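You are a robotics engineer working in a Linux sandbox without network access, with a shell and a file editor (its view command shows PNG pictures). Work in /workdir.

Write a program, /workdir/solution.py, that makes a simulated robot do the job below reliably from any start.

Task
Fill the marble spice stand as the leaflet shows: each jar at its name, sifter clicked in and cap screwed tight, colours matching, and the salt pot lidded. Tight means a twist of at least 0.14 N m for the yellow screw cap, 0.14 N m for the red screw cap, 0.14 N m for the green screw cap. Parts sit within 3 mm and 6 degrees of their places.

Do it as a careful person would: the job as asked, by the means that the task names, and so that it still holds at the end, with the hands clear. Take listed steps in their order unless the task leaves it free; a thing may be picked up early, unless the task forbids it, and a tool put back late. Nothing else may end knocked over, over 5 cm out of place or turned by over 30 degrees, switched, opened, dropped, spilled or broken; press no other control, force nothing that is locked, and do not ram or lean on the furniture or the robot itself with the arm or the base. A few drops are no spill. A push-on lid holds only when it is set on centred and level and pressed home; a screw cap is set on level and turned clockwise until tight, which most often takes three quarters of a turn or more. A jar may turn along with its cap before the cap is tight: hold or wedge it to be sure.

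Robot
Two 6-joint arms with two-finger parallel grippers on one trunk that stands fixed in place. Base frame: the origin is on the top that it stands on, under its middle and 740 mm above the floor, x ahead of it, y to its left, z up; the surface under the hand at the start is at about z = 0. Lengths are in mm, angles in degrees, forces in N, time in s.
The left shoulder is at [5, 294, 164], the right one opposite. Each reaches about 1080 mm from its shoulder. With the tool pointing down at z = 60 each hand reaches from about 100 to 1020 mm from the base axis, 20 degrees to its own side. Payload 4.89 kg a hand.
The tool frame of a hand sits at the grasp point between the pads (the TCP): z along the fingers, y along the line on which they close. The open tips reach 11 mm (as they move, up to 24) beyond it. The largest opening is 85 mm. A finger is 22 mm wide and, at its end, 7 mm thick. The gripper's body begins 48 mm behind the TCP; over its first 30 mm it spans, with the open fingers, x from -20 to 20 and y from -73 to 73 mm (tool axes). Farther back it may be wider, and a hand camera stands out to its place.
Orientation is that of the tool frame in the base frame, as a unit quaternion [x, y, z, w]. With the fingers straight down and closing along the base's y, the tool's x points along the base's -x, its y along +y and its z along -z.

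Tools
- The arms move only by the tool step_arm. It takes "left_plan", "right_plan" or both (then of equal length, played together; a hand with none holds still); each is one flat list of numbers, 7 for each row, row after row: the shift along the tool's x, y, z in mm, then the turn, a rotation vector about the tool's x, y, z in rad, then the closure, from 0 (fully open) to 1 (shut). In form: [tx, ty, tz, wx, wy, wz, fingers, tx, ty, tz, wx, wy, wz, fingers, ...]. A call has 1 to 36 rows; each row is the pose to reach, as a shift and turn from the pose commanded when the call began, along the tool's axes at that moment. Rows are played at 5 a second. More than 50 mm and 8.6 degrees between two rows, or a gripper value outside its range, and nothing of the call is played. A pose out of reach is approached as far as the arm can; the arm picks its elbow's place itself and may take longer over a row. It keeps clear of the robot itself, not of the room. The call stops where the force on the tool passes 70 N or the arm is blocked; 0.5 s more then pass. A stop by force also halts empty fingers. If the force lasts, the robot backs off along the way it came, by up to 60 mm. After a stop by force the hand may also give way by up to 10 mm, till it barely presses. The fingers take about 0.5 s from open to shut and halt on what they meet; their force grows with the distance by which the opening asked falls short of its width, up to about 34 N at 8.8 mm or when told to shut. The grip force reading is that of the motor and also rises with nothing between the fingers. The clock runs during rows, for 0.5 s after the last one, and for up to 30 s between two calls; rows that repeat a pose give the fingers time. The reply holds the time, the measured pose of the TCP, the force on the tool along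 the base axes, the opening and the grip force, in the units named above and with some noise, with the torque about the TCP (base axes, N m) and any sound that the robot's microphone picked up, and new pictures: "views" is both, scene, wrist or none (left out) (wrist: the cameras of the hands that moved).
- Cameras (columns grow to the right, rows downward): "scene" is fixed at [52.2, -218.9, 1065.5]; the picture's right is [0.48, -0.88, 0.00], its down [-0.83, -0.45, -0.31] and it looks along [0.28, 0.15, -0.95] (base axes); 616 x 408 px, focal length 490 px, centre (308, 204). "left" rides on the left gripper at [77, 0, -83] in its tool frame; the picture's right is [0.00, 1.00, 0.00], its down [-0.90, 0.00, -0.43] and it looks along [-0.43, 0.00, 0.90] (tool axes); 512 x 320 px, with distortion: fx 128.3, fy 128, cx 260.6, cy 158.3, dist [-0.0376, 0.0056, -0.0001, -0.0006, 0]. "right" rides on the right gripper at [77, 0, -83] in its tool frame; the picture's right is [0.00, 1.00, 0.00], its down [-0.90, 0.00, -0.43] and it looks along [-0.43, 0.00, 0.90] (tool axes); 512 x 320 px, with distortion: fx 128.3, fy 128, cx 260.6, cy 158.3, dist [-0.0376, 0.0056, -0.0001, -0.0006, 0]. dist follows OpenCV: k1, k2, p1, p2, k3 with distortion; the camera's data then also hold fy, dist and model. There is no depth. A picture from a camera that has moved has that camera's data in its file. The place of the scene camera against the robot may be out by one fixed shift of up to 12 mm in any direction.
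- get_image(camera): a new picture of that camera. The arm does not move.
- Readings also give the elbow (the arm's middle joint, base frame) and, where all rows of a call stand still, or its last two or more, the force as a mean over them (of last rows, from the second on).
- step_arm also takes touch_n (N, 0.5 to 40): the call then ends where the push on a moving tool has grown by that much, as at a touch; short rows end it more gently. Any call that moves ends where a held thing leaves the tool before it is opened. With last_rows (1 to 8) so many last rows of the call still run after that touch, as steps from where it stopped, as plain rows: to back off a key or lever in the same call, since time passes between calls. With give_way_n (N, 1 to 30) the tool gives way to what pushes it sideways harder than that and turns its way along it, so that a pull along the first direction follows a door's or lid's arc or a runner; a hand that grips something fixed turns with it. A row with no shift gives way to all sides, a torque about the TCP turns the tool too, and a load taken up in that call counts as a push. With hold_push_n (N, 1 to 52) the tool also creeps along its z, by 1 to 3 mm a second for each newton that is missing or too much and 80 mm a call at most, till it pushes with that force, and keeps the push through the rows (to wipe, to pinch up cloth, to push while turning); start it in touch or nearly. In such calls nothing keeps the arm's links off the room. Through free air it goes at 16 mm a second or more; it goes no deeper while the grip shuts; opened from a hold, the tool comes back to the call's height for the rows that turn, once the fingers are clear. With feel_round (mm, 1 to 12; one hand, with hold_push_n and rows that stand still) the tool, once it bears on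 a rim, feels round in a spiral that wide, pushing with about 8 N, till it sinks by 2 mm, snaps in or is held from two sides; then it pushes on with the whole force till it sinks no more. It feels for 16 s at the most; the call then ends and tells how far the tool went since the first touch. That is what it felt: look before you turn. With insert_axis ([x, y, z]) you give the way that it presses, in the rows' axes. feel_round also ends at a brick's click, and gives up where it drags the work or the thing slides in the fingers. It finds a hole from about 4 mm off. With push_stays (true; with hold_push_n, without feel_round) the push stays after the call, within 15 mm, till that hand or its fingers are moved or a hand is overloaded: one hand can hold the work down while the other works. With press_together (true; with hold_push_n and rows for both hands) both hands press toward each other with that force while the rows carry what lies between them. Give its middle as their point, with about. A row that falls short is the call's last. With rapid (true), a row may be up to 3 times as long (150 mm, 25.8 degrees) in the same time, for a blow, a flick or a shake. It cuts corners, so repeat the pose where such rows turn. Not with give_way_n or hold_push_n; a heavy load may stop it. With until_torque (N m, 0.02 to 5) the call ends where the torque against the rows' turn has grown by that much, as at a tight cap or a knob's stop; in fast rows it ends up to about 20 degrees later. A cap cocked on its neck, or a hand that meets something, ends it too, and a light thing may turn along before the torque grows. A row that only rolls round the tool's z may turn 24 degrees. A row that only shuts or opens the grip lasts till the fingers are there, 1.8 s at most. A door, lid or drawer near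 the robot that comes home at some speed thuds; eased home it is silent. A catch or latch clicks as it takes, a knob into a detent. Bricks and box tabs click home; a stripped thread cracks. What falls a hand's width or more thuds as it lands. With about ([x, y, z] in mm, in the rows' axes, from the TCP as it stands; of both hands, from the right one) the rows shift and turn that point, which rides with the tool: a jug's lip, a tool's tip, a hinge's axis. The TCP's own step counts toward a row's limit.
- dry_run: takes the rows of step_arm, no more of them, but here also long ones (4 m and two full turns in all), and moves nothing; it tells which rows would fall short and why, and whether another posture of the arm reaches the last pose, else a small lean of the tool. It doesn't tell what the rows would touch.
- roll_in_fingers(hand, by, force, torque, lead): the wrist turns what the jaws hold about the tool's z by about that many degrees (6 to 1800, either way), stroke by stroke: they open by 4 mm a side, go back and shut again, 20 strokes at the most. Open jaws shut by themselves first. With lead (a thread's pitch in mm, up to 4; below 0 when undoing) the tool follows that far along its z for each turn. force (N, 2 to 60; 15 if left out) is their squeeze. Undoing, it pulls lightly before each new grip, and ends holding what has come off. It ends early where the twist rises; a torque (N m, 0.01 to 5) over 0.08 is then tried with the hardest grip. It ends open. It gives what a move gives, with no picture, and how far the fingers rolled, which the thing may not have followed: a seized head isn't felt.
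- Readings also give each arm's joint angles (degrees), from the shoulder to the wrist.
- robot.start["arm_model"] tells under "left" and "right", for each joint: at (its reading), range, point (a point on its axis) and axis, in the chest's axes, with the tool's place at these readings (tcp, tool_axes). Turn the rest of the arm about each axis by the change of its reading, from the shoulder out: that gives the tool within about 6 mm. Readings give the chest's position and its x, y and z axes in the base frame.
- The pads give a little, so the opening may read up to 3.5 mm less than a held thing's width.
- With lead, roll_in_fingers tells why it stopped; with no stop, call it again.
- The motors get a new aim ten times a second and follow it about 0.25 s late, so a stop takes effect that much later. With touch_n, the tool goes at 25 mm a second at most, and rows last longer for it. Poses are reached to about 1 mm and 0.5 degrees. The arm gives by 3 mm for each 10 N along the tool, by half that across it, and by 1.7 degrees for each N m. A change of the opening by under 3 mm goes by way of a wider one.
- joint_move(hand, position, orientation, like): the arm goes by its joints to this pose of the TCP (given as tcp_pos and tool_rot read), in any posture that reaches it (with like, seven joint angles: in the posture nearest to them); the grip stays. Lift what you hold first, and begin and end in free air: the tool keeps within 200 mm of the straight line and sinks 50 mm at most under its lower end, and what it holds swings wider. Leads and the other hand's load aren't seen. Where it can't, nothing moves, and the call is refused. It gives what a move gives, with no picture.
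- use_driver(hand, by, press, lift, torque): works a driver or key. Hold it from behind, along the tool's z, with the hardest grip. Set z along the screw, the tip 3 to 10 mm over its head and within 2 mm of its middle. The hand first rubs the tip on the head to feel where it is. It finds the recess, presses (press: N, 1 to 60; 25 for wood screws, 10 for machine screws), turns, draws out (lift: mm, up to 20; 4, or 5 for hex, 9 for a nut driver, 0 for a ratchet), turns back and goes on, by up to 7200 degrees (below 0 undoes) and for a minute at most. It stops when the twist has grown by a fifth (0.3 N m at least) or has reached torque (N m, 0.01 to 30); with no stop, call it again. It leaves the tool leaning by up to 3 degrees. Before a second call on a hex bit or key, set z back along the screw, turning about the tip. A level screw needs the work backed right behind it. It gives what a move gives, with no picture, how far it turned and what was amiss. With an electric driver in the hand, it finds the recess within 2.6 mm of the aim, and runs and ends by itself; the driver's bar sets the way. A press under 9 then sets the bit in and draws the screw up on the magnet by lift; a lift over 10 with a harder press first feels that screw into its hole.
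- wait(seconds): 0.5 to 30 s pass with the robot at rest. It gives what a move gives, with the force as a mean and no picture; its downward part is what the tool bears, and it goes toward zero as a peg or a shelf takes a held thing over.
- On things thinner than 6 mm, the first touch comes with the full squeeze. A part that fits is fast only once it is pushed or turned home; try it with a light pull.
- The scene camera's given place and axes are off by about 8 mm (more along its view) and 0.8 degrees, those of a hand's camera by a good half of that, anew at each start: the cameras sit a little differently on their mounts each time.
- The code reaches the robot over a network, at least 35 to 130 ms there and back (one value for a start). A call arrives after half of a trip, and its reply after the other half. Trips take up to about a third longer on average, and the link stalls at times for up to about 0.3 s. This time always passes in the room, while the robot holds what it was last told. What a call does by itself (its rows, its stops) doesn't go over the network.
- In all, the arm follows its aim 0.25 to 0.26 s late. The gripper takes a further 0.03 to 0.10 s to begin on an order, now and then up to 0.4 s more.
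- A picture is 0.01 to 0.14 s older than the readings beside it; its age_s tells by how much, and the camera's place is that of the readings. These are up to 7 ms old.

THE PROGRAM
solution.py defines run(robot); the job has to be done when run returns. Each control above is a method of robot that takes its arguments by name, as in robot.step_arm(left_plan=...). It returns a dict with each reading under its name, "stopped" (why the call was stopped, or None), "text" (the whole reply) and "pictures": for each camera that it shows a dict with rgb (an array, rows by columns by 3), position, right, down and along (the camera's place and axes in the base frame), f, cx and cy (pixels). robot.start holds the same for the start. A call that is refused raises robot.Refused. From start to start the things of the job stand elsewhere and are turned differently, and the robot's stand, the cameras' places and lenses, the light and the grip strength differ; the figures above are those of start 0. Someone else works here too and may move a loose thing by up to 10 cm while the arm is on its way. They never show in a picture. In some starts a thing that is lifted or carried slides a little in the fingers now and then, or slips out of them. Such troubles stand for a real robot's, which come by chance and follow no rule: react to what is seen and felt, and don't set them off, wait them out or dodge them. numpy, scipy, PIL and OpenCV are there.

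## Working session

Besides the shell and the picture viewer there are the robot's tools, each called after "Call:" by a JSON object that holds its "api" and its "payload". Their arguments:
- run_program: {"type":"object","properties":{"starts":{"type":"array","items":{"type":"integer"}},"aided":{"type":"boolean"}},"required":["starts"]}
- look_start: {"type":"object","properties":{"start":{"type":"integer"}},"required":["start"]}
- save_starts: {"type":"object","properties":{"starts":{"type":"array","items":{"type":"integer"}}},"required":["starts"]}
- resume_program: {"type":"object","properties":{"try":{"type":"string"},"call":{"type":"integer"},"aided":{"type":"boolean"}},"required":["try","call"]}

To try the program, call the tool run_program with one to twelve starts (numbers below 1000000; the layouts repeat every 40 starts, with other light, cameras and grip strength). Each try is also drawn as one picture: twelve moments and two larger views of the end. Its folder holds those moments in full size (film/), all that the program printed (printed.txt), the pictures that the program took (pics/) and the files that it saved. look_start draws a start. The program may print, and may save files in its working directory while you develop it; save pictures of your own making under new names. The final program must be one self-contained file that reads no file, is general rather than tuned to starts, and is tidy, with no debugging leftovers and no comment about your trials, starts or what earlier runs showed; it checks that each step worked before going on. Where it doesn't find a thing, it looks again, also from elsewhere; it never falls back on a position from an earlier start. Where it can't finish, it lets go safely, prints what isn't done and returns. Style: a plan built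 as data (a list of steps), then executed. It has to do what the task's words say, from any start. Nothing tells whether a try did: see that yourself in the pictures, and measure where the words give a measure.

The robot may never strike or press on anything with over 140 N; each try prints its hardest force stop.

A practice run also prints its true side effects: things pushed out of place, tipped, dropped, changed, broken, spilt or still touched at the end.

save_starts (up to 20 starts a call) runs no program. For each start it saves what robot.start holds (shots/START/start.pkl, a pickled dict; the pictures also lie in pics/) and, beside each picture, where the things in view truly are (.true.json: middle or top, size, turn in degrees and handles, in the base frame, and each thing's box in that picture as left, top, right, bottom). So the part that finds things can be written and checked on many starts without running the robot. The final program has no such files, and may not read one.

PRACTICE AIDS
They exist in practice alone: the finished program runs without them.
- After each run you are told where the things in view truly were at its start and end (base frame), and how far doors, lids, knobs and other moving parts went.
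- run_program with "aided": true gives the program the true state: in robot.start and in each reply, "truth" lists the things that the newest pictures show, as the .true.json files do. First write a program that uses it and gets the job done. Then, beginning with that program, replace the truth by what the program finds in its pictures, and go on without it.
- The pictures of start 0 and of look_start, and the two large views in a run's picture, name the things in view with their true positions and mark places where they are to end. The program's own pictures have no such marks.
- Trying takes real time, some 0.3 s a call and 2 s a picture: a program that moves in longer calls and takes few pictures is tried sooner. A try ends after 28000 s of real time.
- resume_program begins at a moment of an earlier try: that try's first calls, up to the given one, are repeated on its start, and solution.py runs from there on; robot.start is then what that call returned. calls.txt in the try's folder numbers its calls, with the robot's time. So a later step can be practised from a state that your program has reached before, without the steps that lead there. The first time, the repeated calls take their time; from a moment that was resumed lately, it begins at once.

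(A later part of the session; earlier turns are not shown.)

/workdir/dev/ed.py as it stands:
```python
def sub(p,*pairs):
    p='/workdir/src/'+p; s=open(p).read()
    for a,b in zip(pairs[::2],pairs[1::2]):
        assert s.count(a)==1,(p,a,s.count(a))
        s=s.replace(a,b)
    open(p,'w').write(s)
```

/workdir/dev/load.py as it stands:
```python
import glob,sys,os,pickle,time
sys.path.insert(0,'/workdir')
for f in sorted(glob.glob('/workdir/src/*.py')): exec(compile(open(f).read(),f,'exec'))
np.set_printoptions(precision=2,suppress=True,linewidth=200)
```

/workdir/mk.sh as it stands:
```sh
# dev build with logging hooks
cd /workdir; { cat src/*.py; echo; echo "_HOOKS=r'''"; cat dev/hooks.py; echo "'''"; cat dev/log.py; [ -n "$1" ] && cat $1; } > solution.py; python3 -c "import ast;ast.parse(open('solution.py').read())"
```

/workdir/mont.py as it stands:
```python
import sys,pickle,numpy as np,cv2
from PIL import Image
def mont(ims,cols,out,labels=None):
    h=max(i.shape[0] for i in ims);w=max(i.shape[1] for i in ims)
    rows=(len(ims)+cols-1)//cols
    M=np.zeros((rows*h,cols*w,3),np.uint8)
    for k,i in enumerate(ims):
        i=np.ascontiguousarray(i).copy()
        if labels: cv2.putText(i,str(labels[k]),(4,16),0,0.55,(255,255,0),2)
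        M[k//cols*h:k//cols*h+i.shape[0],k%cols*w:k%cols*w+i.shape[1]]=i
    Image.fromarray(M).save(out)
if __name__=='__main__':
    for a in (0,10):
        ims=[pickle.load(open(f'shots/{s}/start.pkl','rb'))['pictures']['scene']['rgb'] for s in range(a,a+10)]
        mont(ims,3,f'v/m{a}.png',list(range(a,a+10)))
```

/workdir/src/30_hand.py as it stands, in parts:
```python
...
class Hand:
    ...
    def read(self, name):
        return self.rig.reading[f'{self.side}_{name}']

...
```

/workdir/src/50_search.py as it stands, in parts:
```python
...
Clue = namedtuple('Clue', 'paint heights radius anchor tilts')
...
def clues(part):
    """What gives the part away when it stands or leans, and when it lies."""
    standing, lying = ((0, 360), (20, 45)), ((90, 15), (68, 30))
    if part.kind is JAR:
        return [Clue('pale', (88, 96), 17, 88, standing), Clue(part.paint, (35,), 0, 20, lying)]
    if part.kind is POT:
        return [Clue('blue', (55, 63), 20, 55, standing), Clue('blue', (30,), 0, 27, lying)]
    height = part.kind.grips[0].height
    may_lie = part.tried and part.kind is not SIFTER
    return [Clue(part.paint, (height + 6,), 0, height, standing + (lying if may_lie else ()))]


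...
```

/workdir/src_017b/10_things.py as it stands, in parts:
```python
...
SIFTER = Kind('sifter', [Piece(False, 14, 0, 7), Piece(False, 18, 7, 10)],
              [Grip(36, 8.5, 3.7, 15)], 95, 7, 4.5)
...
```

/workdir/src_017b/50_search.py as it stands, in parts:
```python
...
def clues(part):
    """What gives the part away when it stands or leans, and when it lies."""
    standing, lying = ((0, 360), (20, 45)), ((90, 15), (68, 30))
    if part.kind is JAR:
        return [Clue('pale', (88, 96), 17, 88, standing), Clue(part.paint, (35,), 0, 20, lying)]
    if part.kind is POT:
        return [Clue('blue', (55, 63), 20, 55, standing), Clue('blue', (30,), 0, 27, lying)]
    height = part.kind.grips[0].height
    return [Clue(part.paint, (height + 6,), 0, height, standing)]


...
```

```bash
cd /workdir && cat dev/x1.py; cat lg.sh; ls; ls dev; cat dev/data.py
```

```text
def _truth(p):
    t=_G.T[_N.get(p.name,p.name)]; return f"true {t['centre']} tilt {t['tilt']}"

def _drop(rig, part, rnd):
    for _ in range(3):
        find(rig, part)
        grasp, direct = choose_grasp(rig, part)
        take(part, grasp); hand=grasp.hand
        hand.withdraw(standoff(part, grasp.hold))
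        if direct: break
        set_down(hand)
    spot=free_spots(hand,part)[rnd.integers(3)]
    goal=hand.raised(make_pose(spot,pointing_down(hand.bearing_of(spot))))
    hand.travel(goal)
    d=turn(Z,rnd.uniform(0,360))@X
    speed=rnd.uniform(10,40)
    hand.slide(shifted(goal,-d*speed*3))
    here=hand.pose; plan=[]
    for i in range(1,6):
        r=difference(here,shifted(here,d*speed*i)); plan+=[*r[:3],0,0,0,1.0 if i<2 else 1-(grasp.grip.width+12)/85]
    rig.call('step_arm',**{hand.side+'_plan':[float(x) for x in plan]})
    hand.opening=grasp.grip.width+12
    part.pose,part.flat,hand.load=rig.room.landing(part,goal@hand.hold),False,None
    views=look_over([hand],part.middle,FROM_AFAR[1:2])
    _log('DROPPED',part.name,'speed',round(speed*5),'guess',part.middle,_truth(part))

def _run(robot):
    rig=Rig(robot); room=rig.room; get_bearings(rig); rnd=np.random.default_rng(int(abs(room.stand[0,3])))
    lying=[p for p in room.parts.values() if p.kind is JAR and tilt_of(p.pose)>60]
    for p in lying+[room.parts[n] for n in (('red sifter','red cap','salt pot lid') if not lying else ())]:
        try:
            find(rig,p); _log('BEFORE',p.name,_truth(p)); draw_out(rig,p); e=p.middle; find(rig,p); _log('AFTER',p.name,'expected',e,_truth(p))
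        except Trouble as t: clear_hands(rig)
    bad=set()
    names=['red sifter','red cap','salt pot lid','green sifter','yellow cap']*3 if not lying else ['salt pot','paprika jar','green cap','yellow sifter']*3
    for n in names:
        p=room.parts[n]
        if n in bad or rig.reading['t']>520: continue
        try:
            _drop(rig,p,rnd); t=_G.T[_N.get(n,n)]
            if t['tilt']>60 and p.kind is not JAR and not (p.kind is POT and t['tilt']<120):
                bad.add(n); p.pose=make_pose((*t['centre'][:2],0)); _G.stack.append('flipped'); look_over(hands_by_nearness(rig,p.middle),p.middle,CLOSE_BY+FROM_AFAR,[p]); _G.stack.pop()
        except Trouble as t: clear_hands(rig); bad.add(n)
    clear_hands(rig)
# lg.sh run from-pattern lines
sed -E 's/stopped in row [0-9]+ \([a-z]+ hand\): the force on the tool changed by as much as was asked[^[]*/touch /; s/\{"(left|right).*//' runs/$1/log.txt | awk -v p="$2" 'f||$0~p{f=1;print}' | head -${3:-40} | cut -c1-${4:-220}
dev
lg.sh
mk.sh
mont.py
pics
runs
shots
solution.py
src
src_016
src_017b
start0
truth.py
v
cal.py
d1.py
d2.py
d3.py
data.py
dry.py
e1.py
e2.py
e3.py
e4.py
e5.py
e6.py
ed.py
fake.py
feas.py
forty.sh
guard.py
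hold.py
hooks.py
hues.py
hues2.py
jars.py
kin0.py
load.py
log.py
lying.pkl
mounts.pkl
moves.py
near.py
near2.py
rand.py
rand2.py
reg.py
reg.sh
regshow.py
t1.py
two.sh
under.py
vis0.py
x1.py
xbase.py
exec(open('/workdir/dev/load.py').read()); exec(open('/workdir/dev/fake.py').read())
from mont import mont
RUNS={int(f.split('start')[1].split('/')[0]):f for f in sorted(glob.glob('/workdir/runs/01[13]_*/data.pkl'))}
class Rep(Fake):
    def get_image(s,camera): return {'pictures':{camera:s.pic}}
def load(s,f=None):
    D=pickle.load(open(f or RUNS[s],'rb')); r=Rep({**D[0]['reading'],'pictures':{d['side']:d['pic'] for d in D}}); rig=Rig(r); V=[]
    for d in D:
        rig.reading.update(d['reading']); r.pic=d['pic']; h=getattr(rig,d['side']); h.load,h.hold=(rig.room.parts[d['load']],d['hold']) if d.get('load') else (None,None); v=View(h); v.d=d; v.tag=d['tag']; v.truth=d['truth']; V.append(v)
    return rig,V
def tr(v,name): return v.truth.get(NAMES.get(name,name))
def crop(v,p,r=40,z=3,draw=None):
    u=v.pixels(np.array(p,float)); M=np.array([[z,0,z*(r-u[0])],[0,z,z*(r-u[1])]])
    im=cv2.warpAffine(np.clip(v.rgb,0,255).astype(np.uint8),M,(int(2*r*z),int(2*r*z)),flags=cv2.INTER_CUBIC)
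    for pts,c in draw or []:
        for q in pts: cv2.circle(im,tuple(int(x*8) for x in M@[*q,1]),8,c,-1,shift=3)
    return im
def loadc(s):
    rig,V=load(s); M=pickle.load(open('/workdir/dev/mounts.pkl','rb'))
    for h in rig.hands: h.mount[:]=M[s,h.side]
    return rig,V
def samp(v,P):
    m=v.pixels(P).astype(np.float32); return cv2.remap(v.rgb,m,None,cv2.INTER_CUBIC)
def tpose(v,n):
    r=Room(); room_from_truth(r,v.truth); return r.parts[n].pose
def setup(s):
    rig,V=loadc(s); W=[v for v in V if v.tag=='survey']; room=rig.room; T=V[-1].truth
    room_from_truth(room,T); room.left_wall=search_left_wall(W)
    room.boards={side:make_pose((*T[n]['centre'][:2],0),turn(Z,T[n]['yaw']+90)) for side,n in (('left','beige jar board'),('right','grey cap board'))}
    return rig,V,W
def replay(run,i=None):
    """rig + views of a logged run; room and parts as they were at view i"""
    D=pickle.load(open(f'/workdir/runs/{run}/data.pkl','rb'))
    for d in D: d['pic']['rgb']=cv2.imdecode(d['pic']['rgb'],1)
    r=Rep({**D[0]['reading'],'pictures':{d['side']:d['pic'] for d in D}}); rig=Rig(r); V=[]; room=rig.room
    def at(d):
        rig.reading.update(d['reading']); r.st.update(d['reading']); r.pic=d['pic']; h=getattr(rig,d['side'])
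        for g in rig.hands: g.width=g.opening=min(g.read('grip_width'),85); g.load=None
        h.load,h.hold=(room.parts[d['load']],d['hold']) if d.get('load') else (None,None); h.grip=d["grip"] and (Grip(*d["grip"]) if len(d["grip"])==5 else Grip(*d["grip"][:3],4*(d["grip"][2]<10),d["grip"][3])); return h
    for d in D:
        h=at(d); v=View(h); v.d=d; v.tag=d['tag']; v.truth=d['truth']; V.append(v)
    for h in rig.hands: h.mount[:]=[d['mount'] for d in D if d['side']==h.side][-1]
    def goto(i):
        d=D[i]; h=at(d); vars(room).update(d['room'])
        for n,(p,f,t) in d['parts'].items(): q=room.parts[n]; q.pose,q.flat,q.fitted=p,f,t
        return h
    rig.goto=goto
    if i is not None: goto(i)
    return rig,V
def show(v,p,pose,r=28,z=5,shape=None,ob=None):
    shape=shape or partial(part_edges,p); e=shape(apply(inverse(pose),v.eye)); P=apply(pose,e.points); P=P[v.sees(P,ob)]
    s=sight(v,shape,pose,2.5,ob); d=[(v.pixels(P),(255,0,255))] if len(P) else []
    if s: d.append((s.pixels,(0,255,255)))
    return crop(v,apply(pose,Z*(p.height/2 if p else 40)),r=r,z=z,draw=d)
```

```bash
cd /workdir && cat dev/ed.py && python3 - <<'E'
exec(open('dev/ed.py').read())
sub('50_search.py', """    may_lie = part.tried and part.kind is not SIFTER
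    return [Clue(part.paint, (height + 6,), 0, height, standing + (lying if may_lie else ()))]
""", """    return [Clue(part.paint, (height + 6,), 0, height, standing)]
""")
E
timeout 500 python3 dev/feas.py 15 37 2>&1 | tail -30; sh mk.sh; cp -r src src_019
```

```text
def sub(p,*pairs):
    p='/workdir/src/'+p; s=open(p).read()
    for a,b in zip(pairs[::2],pairs[1::2]):
        assert s.count(a)==1,(p,a,s.count(a))
        s=s.replace(a,b)
    open(p,'w').write(s)
37 papj(l l70) 15s
```

```bash
cd /workdir && cat dev/feas.py | head -40; cat dev/forty.sh
```

```text
exec(open('dev/data.py').read())
import json
def full_truth(s):
    T=truth(s)
    for k in RUNS:
        if k%40==s:
            T0=pickle.load(open(RUNS[k],'rb'))[9]['truth']; T={**T0,**T}
    return T
def fake_rig(s):
    st=pickle.load(open(f'shots/{s}/start.pkl','rb')); rig=Rig(Fake(st)); room=rig.room; T=full_truth(s); room_from_truth(room,T)
    for side,n in (('left','beige jar board'),('right','grey cap board')):
        room.boards[side]=make_pose((*T[n]['centre'][:2],0),turn(Z,T[n]['yaw']+90)) if n in T else make_pose((1320,330,0))
    W=[t['centre'] for f in glob.glob(f'shots/{s}/pics/*.true.json') for t in json.load(open(f))['things'] if t['name']=='whiting steak']
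    y=np.mean(W,axis=0)[1] if W else room.boards['left'][1,3]+200
    y=max(420,20+50*round((y-20)/50)) if W else y
    room.dish=make_pose((616,y,0)); room.left_wall=y+165
    for p in room.parts.values():
        if p.pose is not None:
            p.flat=tilt_of(p.pose)<2.5
            L=pickle.load(open('dev/lying.pkl','rb'))
            if (s,p.name) in L: p.pose=L[s,p.name]
            elif not p.flat:
                m=p.middle; b=room.beside_boards(np.array([m,m+X,m+Y])); d=np.array([b[1]-b[0],b[2]-b[0],0])
                R=turn(np.cross(Z,d)+1e-6*X,tilt_of(p.pose))@turn(Z,heading(p.pose[:3,0])); p.pose=make_pose(m-R[:,2]*p.height/2,R)
                p.pose=shifted(p.pose,-Z*min(p.lowest(p.pose),0))
    for h in rig.hands: rig.robot.put(h.side,make_pose((400,-300*MIRROR[h.side][1],340),pointing_down(0)))
    rig.reading.update(rig.robot.st)
    return rig
if __name__=='__main__':
  for s in [int(a) for a in sys.argv[1:]]:
    rig=fake_rig(s); room=rig.room; o=[]; t0=time.time()
    for p in (p for step in PLAN for p in sorted((room.parts[n] for n in step.parts),key=lambda p:0 if p.pose is None else min(h.distance_to(p.middle) for h in rig.hands))):
        tag=p.name[:3]+p.kind.name[0]
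        if p.pose is None: pass
        else:
            for _ in range(4):
                try:
                    g,direct=choose_grasp(rig,p); h=g.hand; back=standoff(p,g.hold)
                    h.set_fingers(g.opening); top,before,pose=way_in(h,g.pose,back); h.travel(top,[before,pose]); h.slide(before); h.slide(pose); h.set_fingers(g.grip.width)
                    h.load,h.grip,h.hold=p,g.grip,g.hold; h.withdraw(back)
export OMP_NUM_THREADS=1 OPENBLAS_NUM_THREADS=1; python3 $1 $(seq 0 19) > /tmp/o1 2>&1 & python3 $1 $(seq 20 39) >/tmp/o2 2>&1; wait; cat /tmp/o1 /tmp/o2
```

Call:
{"api": "run_program", "payload": {"starts": [17,18,19,20,23,24,25,27,28,29,30,31], "aided": true}}

```text
start 17: the program ran to its end; ended at 895 s after 468 calls; force stops 0; side effects: none; picture: runs/023_start17/film.png
truly, at the start (base frame, mm): marble spice stand middle [332.0, -18.0, 20.0], turned -5.0 degrees; square turmeric jar middle [242.0, 194.0, 52.0], turned -61.0 degrees; square paprika jar middle [540.0, 252.0, 44.0], turned 24.0 degrees; square parsley jar middle [289.0, 303.0, 52.0], turned -82.0 degrees; salt pot middle [435.0, 100.0, 28.0], turned 30.0 degrees; salt pot lid middle [398.0, -231.0, 22.0], turned 85.0 degrees; yellow sifter middle [271.0, -348.0, 13.0], turned 113.0 degrees; yellow screw cap middle [423.0, -387.0, 18.0], turned -132.0 degrees; red sifter middle [186.0, -379.0, 5.0], turned 80.0 degrees; red screw cap middle [294.0, -236.0, 18.0], turned 122.0 degrees; green sifter middle [212.0, -279.0, 13.0], turned -110.0 degrees; green screw cap middle [318.0, -303.0, 18.0], turned -87.0 degrees; spice stand leaflet middle [632.0, -33.0, 133.0], turned -89.0 degrees; beige jar board middle [343.0, 257.0, 4.0], turned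 -91.0 degrees; whiting steak middle [592.0, 409.0, 17.0], turned -84.0 degrees; whiting steak middle [648.0, 412.0, 17.0], turned 98.0 degrees
truly, at the end (base frame, mm): marble spice stand middle [332.0, -18.0, 20.0], turned -5.0 degrees; square turmeric jar middle [220.0, -8.0, 58.0], turned -96.0 degrees; square paprika jar middle [295.0, -14.0, 58.0], turned 84.0 degrees; square parsley jar middle [369.0, -21.0, 58.0], turned 174.0 degrees; salt pot middle [443.0, -28.0, 42.0], turned 43.0 degrees; salt pot lid middle [443.0, -28.0, 75.0], turned 98.0 degrees; yellow screw cap middle [220.0, -8.0, 100.0], turned 111.0 degrees; red screw cap middle [295.0, -14.0, 100.0], turned -38.0 degrees; green screw cap middle [369.0, -21.0, 100.0], turned 88.0 degrees; whiting steak middle [592.0, 409.0, 17.0], turned -84.0 degrees; grey cap board middle [343.0, -317.0, 4.0], turned -67.0 degrees; whiting steak middle [592.0, 474.0, 17.0], turned 95.0 degrees; whiting steak middle [591.0, 533.0, 17.0], turned -102.0 degrees; whiting dish middle [620.0, 472.0, 6.0], turned -90.0 degrees; whiting steak middle [648.0, 412.0, 17.0], turned 98.0 degrees; beige jar board middle [343.0, 257.0, 4.0], turned -91.0 degrees
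The spice stand is filled.

start 18: the program ran to its end; ended at 923 s after 479 calls; force stops 0; side effects: none; picture: runs/023_start18/film.png
truly, at the start (base frame, mm): marble spice stand middle [278.0, -70.0, 20.0], turned -30.0 degrees; square turmeric jar middle [196.0, 211.0, 47.0], turned 66.0 degrees; square paprika jar middle [374.0, 327.0, 44.0], turned -10.0 degrees; square parsley jar middle [172.0, 303.0, 44.0], turned -43.0 degrees; salt pot middle [395.0, 157.0, 36.0], turned 90.0 degrees; salt pot lid middle [405.0, -309.0, 22.0], turned -119.0 degrees; yellow screw cap middle [332.0, -514.0, 10.0], turned 7.0 degrees; red sifter middle [225.0, -475.0, 13.0], turned -71.0 degrees; red screw cap middle [376.0, -227.0, 10.0], turned 24.0 degrees; green sifter middle [256.0, -236.0, 5.0], turned -63.0 degrees; green screw cap middle [335.0, -341.0, 18.0], turned -173.0 degrees; spice stand leaflet middle [617.0, -79.0, 133.0], turned -87.0 degrees; grey cap board middle [340.0, -373.0, 4.0], turned -90.0 degrees; whiting steak middle [648.0, 362.0, 17.0], turned 98.0 degrees; whiting steak middle [592.0, 359.0, 17.0], turned -84.0 degrees; beige jar board middle [340.0, 202.0, 4.0], turned -90.0 degrees
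truly, at the end (base frame, mm): marble spice stand middle [278.0, -70.0, 20.0], turned -30.0 degrees; square turmeric jar middle [181.0, -13.0, 58.0], turned 151.0 degrees; square paprika jar middle [245.0, -51.0, 58.0], turned -31.0 degrees; square parsley jar middle [310.0, -89.0, 58.0], turned -122.0 degrees; salt pot middle [375.0, -126.0, 42.0], turned 69.0 degrees; salt pot lid middle [376.0, -126.0, 75.0], turned -129.0 degrees; yellow screw cap middle [181.0, -13.0, 100.0], turned -19.0 degrees; red screw cap middle [245.0, -51.0, 100.0], turned -153.0 degrees; green screw cap middle [310.0, -89.0, 100.0], turned 42.0 degrees; grey cap board middle [340.0, -373.0, 4.0], turned -90.0 degrees; whiting steak middle [592.0, 424.0, 17.0], turned 95.0 degrees; whiting steak middle [592.0, 359.0, 17.0], turned -84.0 degrees; whiting steak middle [591.0, 483.0, 17.0], turned -102.0 degrees; whiting dish middle [620.0, 422.0, 6.0], turned -90.0 degrees; whiting steak middle [647.0, 421.0, 17.0], turned -98.0 degrees; whiting steak middle [648.0, 362.0, 17.0], turned 98.0 degrees
The spice stand is filled.

start 19: the program ran to its end; ended at 872 s after 430 calls; force stops 0; side effects: none; picture: runs/023_start19/film.png
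truly, at the start (base frame, mm): marble spice stand middle [317.0, 62.0, 20.0], turned -87.0 degrees; square turmeric jar middle [162.0, 171.0, 44.0], turned 41.0 degrees; square paprika jar middle [348.0, 407.0, 52.0], turned -97.0 degrees; square parsley jar middle [63.0, 221.0, 44.0], turned 132.0 degrees; salt pot middle [334.0, 324.0, 36.0], turned -169.0 degrees; salt pot lid middle [389.0, -198.0, 22.0], turned 54.0 degrees; yellow sifter middle [20.0, -181.0, 5.0], turned -149.0 degrees; yellow screw cap middle [303.0, -252.0, 18.0], turned 126.0 degrees; red sifter middle [59.0, -284.0, 5.0], turned -39.0 degrees; red screw cap middle [290.0, -153.0, 18.0], turned 90.0 degrees; green sifter middle [162.0, -34.0, 5.0], turned 52.0 degrees; green screw cap middle [229.0, -217.0, 18.0], turned -22.0 degrees; spice stand leaflet middle [556.0, 87.0, 133.0], turned -90.0 degrees; grey cap board middle [290.0, -223.0, 4.0], turned -90.0 degrees; beige jar board middle [292.0, 363.0, 4.0], turned -91.0 degrees
truly, at the end (base frame, mm): marble spice stand middle [317.0, 62.0, 20.0], turned -87.0 degrees; square turmeric jar middle [312.0, 174.0, 58.0], turned 3.0 degrees; square paprika jar middle [316.0, 99.0, 58.0], turned -178.0 degrees; square parsley jar middle [319.0, 24.0, 58.0], turned -177.0 degrees; salt pot middle [322.0, -50.0, 42.0], turned 155.0 degrees; salt pot lid middle [323.0, -51.0, 75.0], turned 74.0 degrees; yellow screw cap middle [312.0, 174.0, 100.0], turned -32.0 degrees; red screw cap middle [316.0, 99.0, 100.0], turned -81.0 degrees; green screw cap middle [319.0, 24.0, 100.0], turned 178.0 degrees; whiting steak middle [542.0, 509.0, 17.0], turned -84.0 degrees; beige jar board middle [292.0, 363.0, 4.0], turned -91.0 degrees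; whiting steak middle [598.0, 511.0, 17.0], turned 98.0 degrees; whiting steak middle [542.0, 573.0, 17.0], turned 95.0 degrees; whiting dish middle [570.0, 572.0, 6.0], turned -90.0 degrees; whiting steak middle [541.0, 633.0, 17.0], turned -102.0 degrees; grey cap board middle [290.0, -223.0, 4.0], turned -90.0 degrees
The spice stand is filled.

start 20: the program ran to its end; ended at 882 s after 455 calls; force stops 0; side effects: none; picture: runs/023_start20/film.png
truly, at the start (base frame, mm): marble spice stand middle [280.0, 14.0, 20.0], turned 163.0 degrees; square turmeric jar middle [226.0, 162.0, 44.0], turned -5.0 degrees; square paprika jar middle [355.0, 308.0, 52.0], turned -111.0 degrees; square parsley jar middle [238.0, 381.0, 52.0], turned -95.0 degrees; salt pot middle [454.0, 265.0, 28.0], turned -178.0 degrees; salt pot lid middle [349.0, -244.0, 22.0], turned -81.0 degrees; red screw cap middle [277.0, -205.0, 18.0], turned 81.0 degrees; green sifter middle [238.0, -128.0, 5.0], turned 51.0 degrees; green screw cap middle [267.0, -274.0, 18.0], turned 81.0 degrees; spice stand leaflet middle [575.0, 10.0, 133.0], turned -91.0 degrees; whiting steak middle [598.0, 461.0, 17.0], turned 98.0 degrees; whiting steak middle [542.0, 459.0, 17.0], turned -84.0 degrees; grey cap board middle [267.0, -274.0, 4.0], turned -99.0 degrees; whiting steak middle [597.0, 521.0, 17.0], turned -98.0 degrees; whiting steak middle [542.0, 523.0, 17.0], turned 95.0 degrees
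truly, at the end (base frame, mm): marble spice stand middle [280.0, 14.0, 20.0], turned 163.0 degrees; square turmeric jar middle [388.0, -18.0, 58.0], turned 73.0 degrees; square paprika jar middle [316.0, 4.0, 58.0], turned -106.0 degrees; square parsley jar middle [244.0, 25.0, 58.0], turned 74.0 degrees; salt pot middle [171.0, 48.0, 42.0], turned 154.0 degrees; salt pot lid middle [171.0, 48.0, 75.0], turned 5.0 degrees; yellow screw cap middle [388.0, -18.0, 100.0], turned 103.0 degrees; red screw cap middle [316.0, 4.0, 100.0], turned -89.0 degrees; green screw cap middle [244.0, 25.0, 100.0], turned -65.0 degrees; whiting steak middle [542.0, 459.0, 17.0], turned -84.0 degrees; whiting steak middle [542.0, 523.0, 17.0], turned 95.0 degrees; whiting steak middle [598.0, 461.0, 17.0], turned 98.0 degrees; whiting steak middle [597.0, 521.0, 17.0], turned -98.0 degrees; whiting dish middle [570.0, 522.0, 6.0], turned -90.0 degrees; whiting steak middle [541.0, 583.0, 17.0], turned -102.0 degrees; beige jar board middle [281.0, 324.0, 4.0], turned -104.0 degrees
The spice stand is filled.

start 23: the program ran to its end; ended at 881 s after 436 calls; force stops 0; side effects: none; picture: runs/023_start23/film.png
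truly, at the start (base frame, mm): marble spice stand middle [354.0, -82.0, 20.0], turned 146.0 degrees; square turmeric jar middle [264.0, 203.0, 52.0], turned -27.0 degrees; square paprika jar middle [496.0, 188.0, 44.0], turned 119.0 degrees; square parsley jar middle [181.0, 367.0, 44.0], turned 136.0 degrees; salt pot middle [418.0, 130.0, 36.0], turned 11.0 degrees; salt pot lid middle [447.0, -434.0, 22.0], turned 57.0 degrees; yellow sifter middle [276.0, -375.0, 13.0], turned 87.0 degrees; yellow screw cap middle [350.0, -523.0, 10.0], turned -63.0 degrees; red sifter middle [225.0, -441.0, 11.0], turned 99.0 degrees; red screw cap middle [381.0, -317.0, 18.0], turned 10.0 degrees; green sifter middle [305.0, -238.0, 5.0], turned -102.0 degrees; green screw cap middle [354.0, -379.0, 18.0], turned 87.0 degrees; spice stand leaflet middle [625.0, -103.0, 133.0], turned -89.0 degrees; grey cap board middle [354.0, -379.0, 4.0], turned -93.0 degrees; whiting steak middle [648.0, 361.0, 17.0], turned 98.0 degrees; whiting steak middle [592.0, 359.0, 17.0], turned -84.0 degrees
truly, at the end (base frame, mm): marble spice stand middle [354.0, -82.0, 20.0], turned 146.0 degrees; square turmeric jar middle [448.0, -144.0, 58.0], turned -33.0 degrees; square paprika jar middle [386.0, -102.0, 58.0], turned 146.0 degrees; square parsley jar middle [323.0, -61.0, 58.0], turned 148.0 degrees; salt pot middle [260.0, -19.0, 42.0], turned -11.0 degrees; salt pot lid middle [260.0, -20.0, 75.0], turned 158.0 degrees; yellow screw cap middle [448.0, -144.0, 100.0], turned -132.0 degrees; red screw cap middle [386.0, -102.0, 100.0], turned -142.0 degrees; green screw cap middle [323.0, -61.0, 100.0], turned -62.0 degrees; grey cap board middle [354.0, -379.0, 4.0], turned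 -93.0 degrees; whiting steak middle [592.0, 423.0, 17.0], turned 95.0 degrees; whiting steak middle [592.0, 359.0, 17.0], turned -84.0 degrees; whiting steak middle [591.0, 483.0, 17.0], turned -102.0 degrees; whiting dish middle [620.0, 422.0, 6.0], turned -90.0 degrees; whiting steak middle [647.0, 421.0, 17.0], turned -98.0 degrees; whiting steak middle [648.0, 361.0, 17.0], turned 98.0 degrees
The spice stand is filled.

start 24: the program ran to its end; ended at 954 s after 472 calls; force stops 0; side effects: none; picture: runs/023_start24/film.png
truly, at the start (base frame, mm): marble spice stand middle [229.0, 55.0, 20.0], turned 175.0 degrees; square turmeric jar middle [233.0, 334.0, 52.0], turned 86.0 degrees; square paprika jar middle [434.0, 416.0, 44.0], turned 58.0 degrees; square parsley jar middle [224.0, 416.0, 52.0], turned -153.0 degrees; salt pot middle [399.0, 189.0, 28.0], turned 153.0 degrees; salt pot lid middle [396.0, -169.0, 22.0], turned 51.0 degrees; yellow screw cap middle [225.0, -235.0, 18.0], turned -86.0 degrees; red sifter middle [181.0, -296.0, 12.0], turned -146.0 degrees; red screw cap middle [281.0, -55.0, 10.0], turned -11.0 degrees; green sifter middle [193.0, -46.0, 5.0], turned 119.0 degrees; green screw cap middle [304.0, -215.0, 18.0], turned 90.0 degrees; whiting steak middle [542.0, 509.0, 17.0], turned -84.0 degrees; spice stand leaflet middle [575.0, 79.0, 133.0], turned -89.0 degrees; whiting steak middle [542.0, 573.0, 17.0], turned 95.0 degrees; whiting steak middle [598.0, 511.0, 17.0], turned 98.0 degrees; whiting steak middle [597.0, 571.0, 17.0], turned -98.0 degrees
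truly, at the end (base frame, mm): marble spice stand middle [229.0, 55.0, 20.0], turned 175.0 degrees; square turmeric jar middle [341.0, 45.0, 58.0], turned 86.0 degrees; square paprika jar middle [266.0, 52.0, 58.0], turned 83.0 degrees; square parsley jar middle [192.0, 59.0, 58.0], turned 83.0 degrees; salt pot middle [118.0, 65.0, 42.0], turned 25.0 degrees; yellow screw cap middle [341.0, 45.0, 100.0], turned 39.0 degrees; red screw cap middle [266.0, 52.0, 100.0], turned 178.0 degrees; green screw cap middle [192.0, 59.0, 100.0], turned -49.0 degrees; whiting steak middle [542.0, 509.0, 17.0], turned -84.0 degrees; beige jar board middle [269.0, 359.0, 4.0], turned -75.0 degrees; whiting dish middle [570.0, 572.0, 6.0], turned -90.0 degrees; grey cap board middle [304.0, -215.0, 4.0], turned -90.0 degrees; spice stand leaflet middle [575.0, 79.0, 133.0], turned -89.0 degrees
yellow cap: the yellow cap is not where it was
The spice stand is filled.

start 25: the program ran to its end; ended at 1047 s after 523 calls; force stops 0; side effects: none; picture: runs/023_start25/film.png
truly, at the start (base frame, mm): marble spice stand middle [308.0, 28.0, 20.0], turned -90.0 degrees; square turmeric jar middle [209.0, 254.0, 52.0], turned 178.0 degrees; square paprika jar middle [376.0, 395.0, 52.0], turned 47.0 degrees; square parsley jar middle [244.0, 401.0, 52.0], turned -58.0 degrees; salt pot middle [414.0, 264.0, 36.0], turned 1.0 degrees; salt pot lid middle [426.0, -278.0, 19.0], turned -85.0 degrees; yellow sifter middle [218.0, -287.0, 13.0], turned 92.0 degrees; yellow screw cap middle [408.0, -391.0, 15.0], turned -179.0 degrees; red sifter middle [228.0, -350.0, 13.0], turned -162.0 degrees; red screw cap middle [314.0, -180.0, 18.0], turned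 79.0 degrees; green screw cap middle [296.0, -284.0, 18.0], turned 92.0 degrees; spice stand leaflet middle [566.0, 46.0, 133.0], turned -94.0 degrees; whiting steak middle [542.0, 459.0, 17.0], turned -84.0 degrees; whiting steak middle [598.0, 461.0, 17.0], turned 98.0 degrees; beige jar board middle [318.0, 309.0, 4.0], turned -93.0 degrees; grey cap board middle [296.0, -284.0, 4.0], turned -88.0 degrees
truly, at the end (base frame, mm): marble spice stand middle [308.0, 28.0, 20.0], turned -90.0 degrees; square turmeric jar middle [308.0, 141.0, 58.0], turned -2.0 degrees; square paprika jar middle [308.0, 66.0, 58.0], turned 0.0 degrees; square parsley jar middle [308.0, -9.0, 58.0], turned -180.0 degrees; salt pot middle [307.0, -83.0, 42.0], turned -32.0 degrees; salt pot lid middle [307.0, -84.0, 75.0], turned -81.0 degrees; yellow screw cap middle [308.0, 141.0, 100.0], turned 119.0 degrees; red screw cap middle [308.0, 66.0, 100.0], turned -100.0 degrees; green screw cap middle [308.0, -9.0, 100.0], turned -52.0 degrees; whiting steak middle [542.0, 459.0, 17.0], turned -84.0 degrees; whiting steak middle [542.0, 523.0, 17.0], turned 95.0 degrees; whiting steak middle [598.0, 461.0, 17.0], turned 98.0 degrees; beige jar board middle [318.0, 309.0, 4.0], turned -93.0 degrees; whiting dish middle [570.0, 522.0, 6.0], turned -90.0 degrees; whiting steak middle [597.0, 521.0, 17.0], turned -98.0 degrees; whiting steak middle [541.0, 583.0, 17.0], turned -102.0 degrees
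turmeric jar: the turmeric jar has left the fingers
salt pot lid: the salt pot lid has left the fingers
The spice stand is filled.

start 27: the program ran to its end; ended at 797 s after 395 calls; force stops 0; side effects: none; picture: runs/023_start27/film.png
truly, at the start (base frame, mm): marble spice stand middle [355.0, 10.0, 20.0], turned 145.0 degrees; square turmeric jar middle [304.0, 233.0, 52.0], turned 13.0 degrees; square paprika jar middle [386.0, 409.0, 44.0], turned 59.0 degrees; square parsley jar middle [298.0, 309.0, 52.0], turned 180.0 degrees; salt pot middle [373.0, 236.0, 36.0], turned -79.0 degrees; salt pot lid middle [443.0, -314.0, 22.0], turned 90.0 degrees; yellow sifter middle [269.0, -253.0, 13.0], turned -86.0 degrees; yellow screw cap middle [365.0, -384.0, 18.0], turned 90.0 degrees; red sifter middle [154.0, -362.0, 5.0], turned -43.0 degrees; red screw cap middle [344.0, -226.0, 18.0], turned -76.0 degrees; green sifter middle [291.0, -153.0, 5.0], turned 140.0 degrees; green screw cap middle [365.0, -314.0, 18.0], turned 90.0 degrees; spice stand leaflet middle [624.0, -19.0, 133.0], turned -89.0 degrees; grey cap board middle [365.0, -314.0, 4.0], turned -90.0 degrees; whiting steak middle [592.0, 409.0, 17.0], turned -84.0 degrees; beige jar board middle [340.0, 252.0, 4.0], turned -90.0 degrees
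truly, at the end (base frame, mm): marble spice stand middle [355.0, 10.0, 20.0], turned 144.0 degrees; square turmeric jar middle [446.0, -55.0, 58.0], turned -37.0 degrees; square paprika jar middle [385.0, -11.0, 58.0], turned 54.0 degrees; square parsley jar middle [324.0, 32.0, 58.0], turned -125.0 degrees; salt pot middle [263.0, 77.0, 42.0], turned -120.0 degrees; salt pot lid middle [263.0, 77.0, 75.0], turned 173.0 degrees; yellow screw cap middle [446.0, -55.0, 100.0], turned -104.0 degrees; red screw cap middle [385.0, -11.0, 100.0], turned 131.0 degrees; green screw cap middle [324.0, 32.0, 100.0], turned -56.0 degrees; whiting steak middle [592.0, 409.0, 17.0], turned -84.0 degrees; grey cap board middle [365.0, -314.0, 4.0], turned -90.0 degrees; whiting steak middle [592.0, 473.0, 17.0], turned 95.0 degrees; whiting steak middle [591.0, 533.0, 17.0], turned -102.0 degrees; whiting dish middle [620.0, 472.0, 6.0], turned -90.0 degrees; whiting steak middle [648.0, 411.0, 17.0], turned 98.0 degrees; beige jar board middle [340.0, 252.0, 4.0], turned -90.0 degrees
The spice stand is filled.

start 28: the program ran to its end; ended at 890 s after 429 calls; force stops 0; side effects: none; picture: runs/023_start28/film.png
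truly, at the start (base frame, mm): marble spice stand middle [263.0, -64.0, 20.0], turned 37.0 degrees; square turmeric jar middle [250.0, 159.0, 52.0], turned 52.0 degrees; square paprika jar middle [487.0, 278.0, 44.0], turned -11.0 degrees; square parsley jar middle [293.0, 290.0, 52.0], turned 154.0 degrees; salt pot middle [354.0, 156.0, 36.0], turned 14.0 degrees; salt pot lid middle [471.0, -357.0, 22.0], turned 48.0 degrees; yellow sifter middle [257.0, -390.0, 13.0], turned -136.0 degrees; yellow screw cap middle [365.0, -495.0, 18.0], turned 15.0 degrees; red sifter middle [296.0, -512.0, 11.0], turned -48.0 degrees; red screw cap middle [355.0, -319.0, 18.0], turned 96.0 degrees; green sifter middle [180.0, -242.0, 5.0], turned 148.0 degrees; green screw cap middle [362.0, -389.0, 18.0], turned 96.0 degrees; spice stand leaflet middle [620.0, -60.0, 133.0], turned -90.0 degrees; grey cap board middle [362.0, -389.0, 4.0], turned -84.0 degrees; beige jar board middle [332.0, 206.0, 4.0], turned -92.0 degrees
truly, at the end (base frame, mm): marble spice stand middle [263.0, -64.0, 20.0], turned 37.0 degrees; square turmeric jar middle [173.0, -131.0, 58.0], turned 35.0 degrees; square paprika jar middle [233.0, -87.0, 58.0], turned -144.0 degrees; square parsley jar middle [293.0, -42.0, 58.0], turned 125.0 degrees; salt pot middle [354.0, 4.0, 42.0], turned -56.0 degrees; salt pot lid middle [354.0, 4.0, 75.0], turned 90.0 degrees; yellow screw cap middle [173.0, -131.0, 100.0], turned -94.0 degrees; red screw cap middle [233.0, -87.0, 100.0], turned -36.0 degrees; green screw cap middle [293.0, -42.0, 100.0], turned -90.0 degrees; grey cap board middle [362.0, -389.0, 4.0], turned -84.0 degrees; whiting steak middle [592.0, 424.0, 17.0], turned 95.0 degrees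; whiting steak middle [592.0, 359.0, 17.0], turned -84.0 degrees; whiting steak middle [591.0, 483.0, 17.0], turned -102.0 degrees; whiting dish middle [620.0, 422.0, 6.0], turned -90.0 degrees; whiting steak middle [647.0, 421.0, 17.0], turned -98.0 degrees; whiting steak middle [648.0, 362.0, 17.0], turned 98.0 degrees
The spice stand is filled.

start 29: the program ran to its end; ended at 1065 s after 515 calls; force stops 0; side effects: none; picture: runs/023_start29/film.png
truly, at the start (base frame, mm): marble spice stand middle [255.0, -29.0, 20.0], turned 179.0 degrees; square turmeric jar middle [224.0, 216.0, 52.0], turned -132.0 degrees; square paprika jar middle [347.0, 277.0, 52.0], turned -17.0 degrees; square parsley jar middle [222.0, 352.0, 52.0], turned 54.0 degrees; salt pot middle [354.0, 208.0, 36.0], turned 86.0 degrees; salt pot lid middle [435.0, -290.0, 22.0], turned -25.0 degrees; yellow sifter middle [48.0, -294.0, 5.0], turned -4.0 degrees; yellow screw cap middle [340.0, -361.0, 18.0], turned 151.0 degrees; red screw cap middle [330.0, -171.0, 18.0], turned -104.0 degrees; green sifter middle [223.0, -215.0, 13.0], turned -46.0 degrees; green screw cap middle [339.0, -267.0, 18.0], turned 89.0 degrees; spice stand leaflet middle [599.0, 2.0, 133.0], turned -94.0 degrees; whiting steak middle [648.0, 461.0, 17.0], turned 98.0 degrees; whiting steak middle [592.0, 459.0, 17.0], turned -84.0 degrees
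truly, at the end (base frame, mm): marble spice stand middle [255.0, -28.0, 20.0], turned 179.0 degrees; square turmeric jar middle [367.0, -30.0, 58.0], turned 177.0 degrees; square paprika jar middle [292.0, -29.0, 58.0], turned 89.0 degrees; square parsley jar middle [217.0, -28.0, 58.0], turned -1.0 degrees; salt pot middle [143.0, -27.0, 42.0], turned 89.0 degrees; salt pot lid middle [143.0, -27.0, 75.0], turned 7.0 degrees; yellow screw cap middle [367.0, -30.0, 100.0], turned 9.0 degrees; red screw cap middle [292.0, -29.0, 100.0], turned 98.0 degrees; green screw cap middle [217.0, -28.0, 100.0], turned -50.0 degrees; whiting steak middle [592.0, 459.0, 17.0], turned -84.0 degrees; whiting steak middle [592.0, 523.0, 17.0], turned 95.0 degrees; beige jar board middle [328.0, 299.0, 4.0], turned -86.0 degrees; grey cap board middle [339.0, -267.0, 4.0], turned -91.0 degrees; whiting steak middle [648.0, 461.0, 17.0], turned 98.0 degrees; whiting steak middle [591.0, 583.0, 17.0], turned -102.0 degrees; whiting dish middle [620.0, 522.0, 6.0], turned -90.0 degrees
yellow sifter: something stands on the spot that seemed free
yellow sifter: the stand is not to be found
yellow sifter: the stand is not to be found
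The spice stand is filled.

start 30: the program ran to its end; ended at 661 s after 312 calls; force stops 0; side effects: none; picture: runs/023_start30/film.png
truly, at the start (base frame, mm): marble spice stand middle [377.0, 32.0, 20.0], turned 130.0 degrees; square turmeric jar middle [266.0, 228.0, 52.0], turned -169.0 degrees; square paprika jar middle [372.0, 417.0, 52.0], turned -144.0 degrees; square parsley jar middle [191.0, 423.0, 44.0], turned 113.0 degrees; salt pot middle [466.0, 335.0, 32.0], turned 46.0 degrees; salt pot lid middle [417.0, -291.0, 22.0], turned -57.0 degrees; yellow sifter middle [229.0, -297.0, 13.0], turned -75.0 degrees; yellow screw cap middle [326.0, -358.0, 18.0], turned -140.0 degrees; red screw cap middle [350.0, -190.0, 18.0], turned -28.0 degrees; green sifter middle [167.0, -172.0, 5.0], turned -71.0 degrees; green screw cap middle [349.0, -287.0, 18.0], turned 86.0 degrees; spice stand leaflet middle [620.0, 22.0, 133.0], turned -90.0 degrees; beige jar board middle [333.0, 325.0, 4.0], turned -71.0 degrees; whiting steak middle [592.0, 459.0, 17.0], turned -84.0 degrees; grey cap board middle [349.0, -287.0, 4.0], turned -94.0 degrees; whiting steak middle [648.0, 461.0, 17.0], turned 98.0 degrees
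truly, at the end (base frame, mm): marble spice stand middle [377.0, 32.0, 20.0], turned 130.0 degrees; square turmeric jar middle [449.0, -56.0, 58.0], turned -140.0 degrees; square paprika jar middle [401.0, 3.0, 58.0], turned 130.0 degrees; square parsley jar middle [352.0, 61.0, 58.0], turned 40.0 degrees; salt pot middle [466.0, 335.0, 32.0], turned 46.0 degrees; salt pot lid middle [417.0, -291.0, 22.0], turned -57.0 degrees; yellow sifter middle [449.0, -56.0, 100.0], turned -115.0 degrees; yellow screw cap middle [326.0, -358.0, 18.0], turned -140.0 degrees; red sifter middle [74.0, -341.0, 5.0], turned 25.0 degrees; red screw cap middle [350.0, -190.0, 18.0], turned -28.0 degrees; green sifter middle [352.0, 61.0, 100.0], turned -79.0 degrees; green screw cap middle [349.0, -287.0, 18.0], turned 86.0 degrees; whiting steak middle [592.0, 459.0, 17.0], turned -84.0 degrees; beige jar board middle [333.0, 325.0, 4.0], turned -71.0 degrees; grey cap board middle [349.0, -287.0, 4.0], turned -94.0 degrees; whiting steak middle [592.0, 523.0, 17.0], turned 95.0 degrees
red sifter: the red sifter is not where it was
red sifter: the red sifter is out of reach
red sifter: the red sifter is out of reach
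red sifter: the red sifter is out of reach
red sifter: the red sifter is out of reach
red sifter: the red sifter is out of reach
the later steps cannot be taken
Not done: red sifter, yellow cap, red cap, green cap, salt pot, salt pot lid

start 31: the program ran to its end; ended at 914 s after 474 calls; force stops 0; side effects: none; picture: runs/023_start31/film.png
truly, at the start (base frame, mm): marble spice stand middle [261.0, 47.0, 20.0], turned 29.0 degrees; square turmeric jar middle [285.0, 257.0, 52.0], turned -86.0 degrees; square paprika jar middle [410.0, 448.0, 44.0], turned -73.0 degrees; square parsley jar middle [233.0, 344.0, 52.0], turned 50.0 degrees; salt pot middle [527.0, 285.0, 28.0], turned -122.0 degrees; salt pot lid middle [431.0, -284.0, 22.0], turned 93.0 degrees; yellow sifter middle [112.0, -200.0, 5.0], turned 95.0 degrees; yellow screw cap middle [339.0, -406.0, 16.0], turned 62.0 degrees; red sifter middle [258.0, -380.0, 13.0], turned -95.0 degrees; red screw cap middle [337.0, -219.0, 18.0], turned -173.0 degrees; green sifter middle [271.0, -223.0, 13.0], turned 93.0 degrees; green screw cap middle [353.0, -289.0, 18.0], turned 93.0 degrees; whiting steak middle [648.0, 461.0, 17.0], turned 98.0 degrees; whiting steak middle [592.0, 459.0, 17.0], turned -84.0 degrees; spice stand leaflet middle [625.0, 12.0, 133.0], turned -91.0 degrees; whiting steak middle [647.0, 521.0, 17.0], turned -98.0 degrees
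truly, at the end (base frame, mm): marble spice stand middle [261.0, 47.0, 20.0], turned 29.0 degrees; square turmeric jar middle [163.0, -8.0, 58.0], turned -151.0 degrees; square paprika jar middle [229.0, 29.0, 58.0], turned 118.0 degrees; square parsley jar middle [294.0, 65.0, 58.0], turned -63.0 degrees; salt pot middle [360.0, 102.0, 42.0], turned -110.0 degrees; salt pot lid middle [361.0, 102.0, 75.0], turned 134.0 degrees; yellow screw cap middle [163.0, -8.0, 100.0], turned -119.0 degrees; red screw cap middle [229.0, 29.0, 100.0], turned 46.0 degrees; green screw cap middle [294.0, 65.0, 100.0], turned -81.0 degrees; whiting steak middle [592.0, 459.0, 17.0], turned -84.0 degrees; beige jar board middle [340.0, 302.0, 4.0], turned -90.0 degrees; grey cap board middle [353.0, -289.0, 4.0], turned -87.0 degrees; whiting steak middle [592.0, 523.0, 17.0], turned 95.0 degrees; whiting steak middle [648.0, 461.0, 17.0], turned 98.0 degrees; whiting steak middle [591.0, 583.0, 17.0], turned -102.0 degrees; whiting dish middle [620.0, 522.0, 6.0], turned -90.0 degrees
The spice stand is filled.
```

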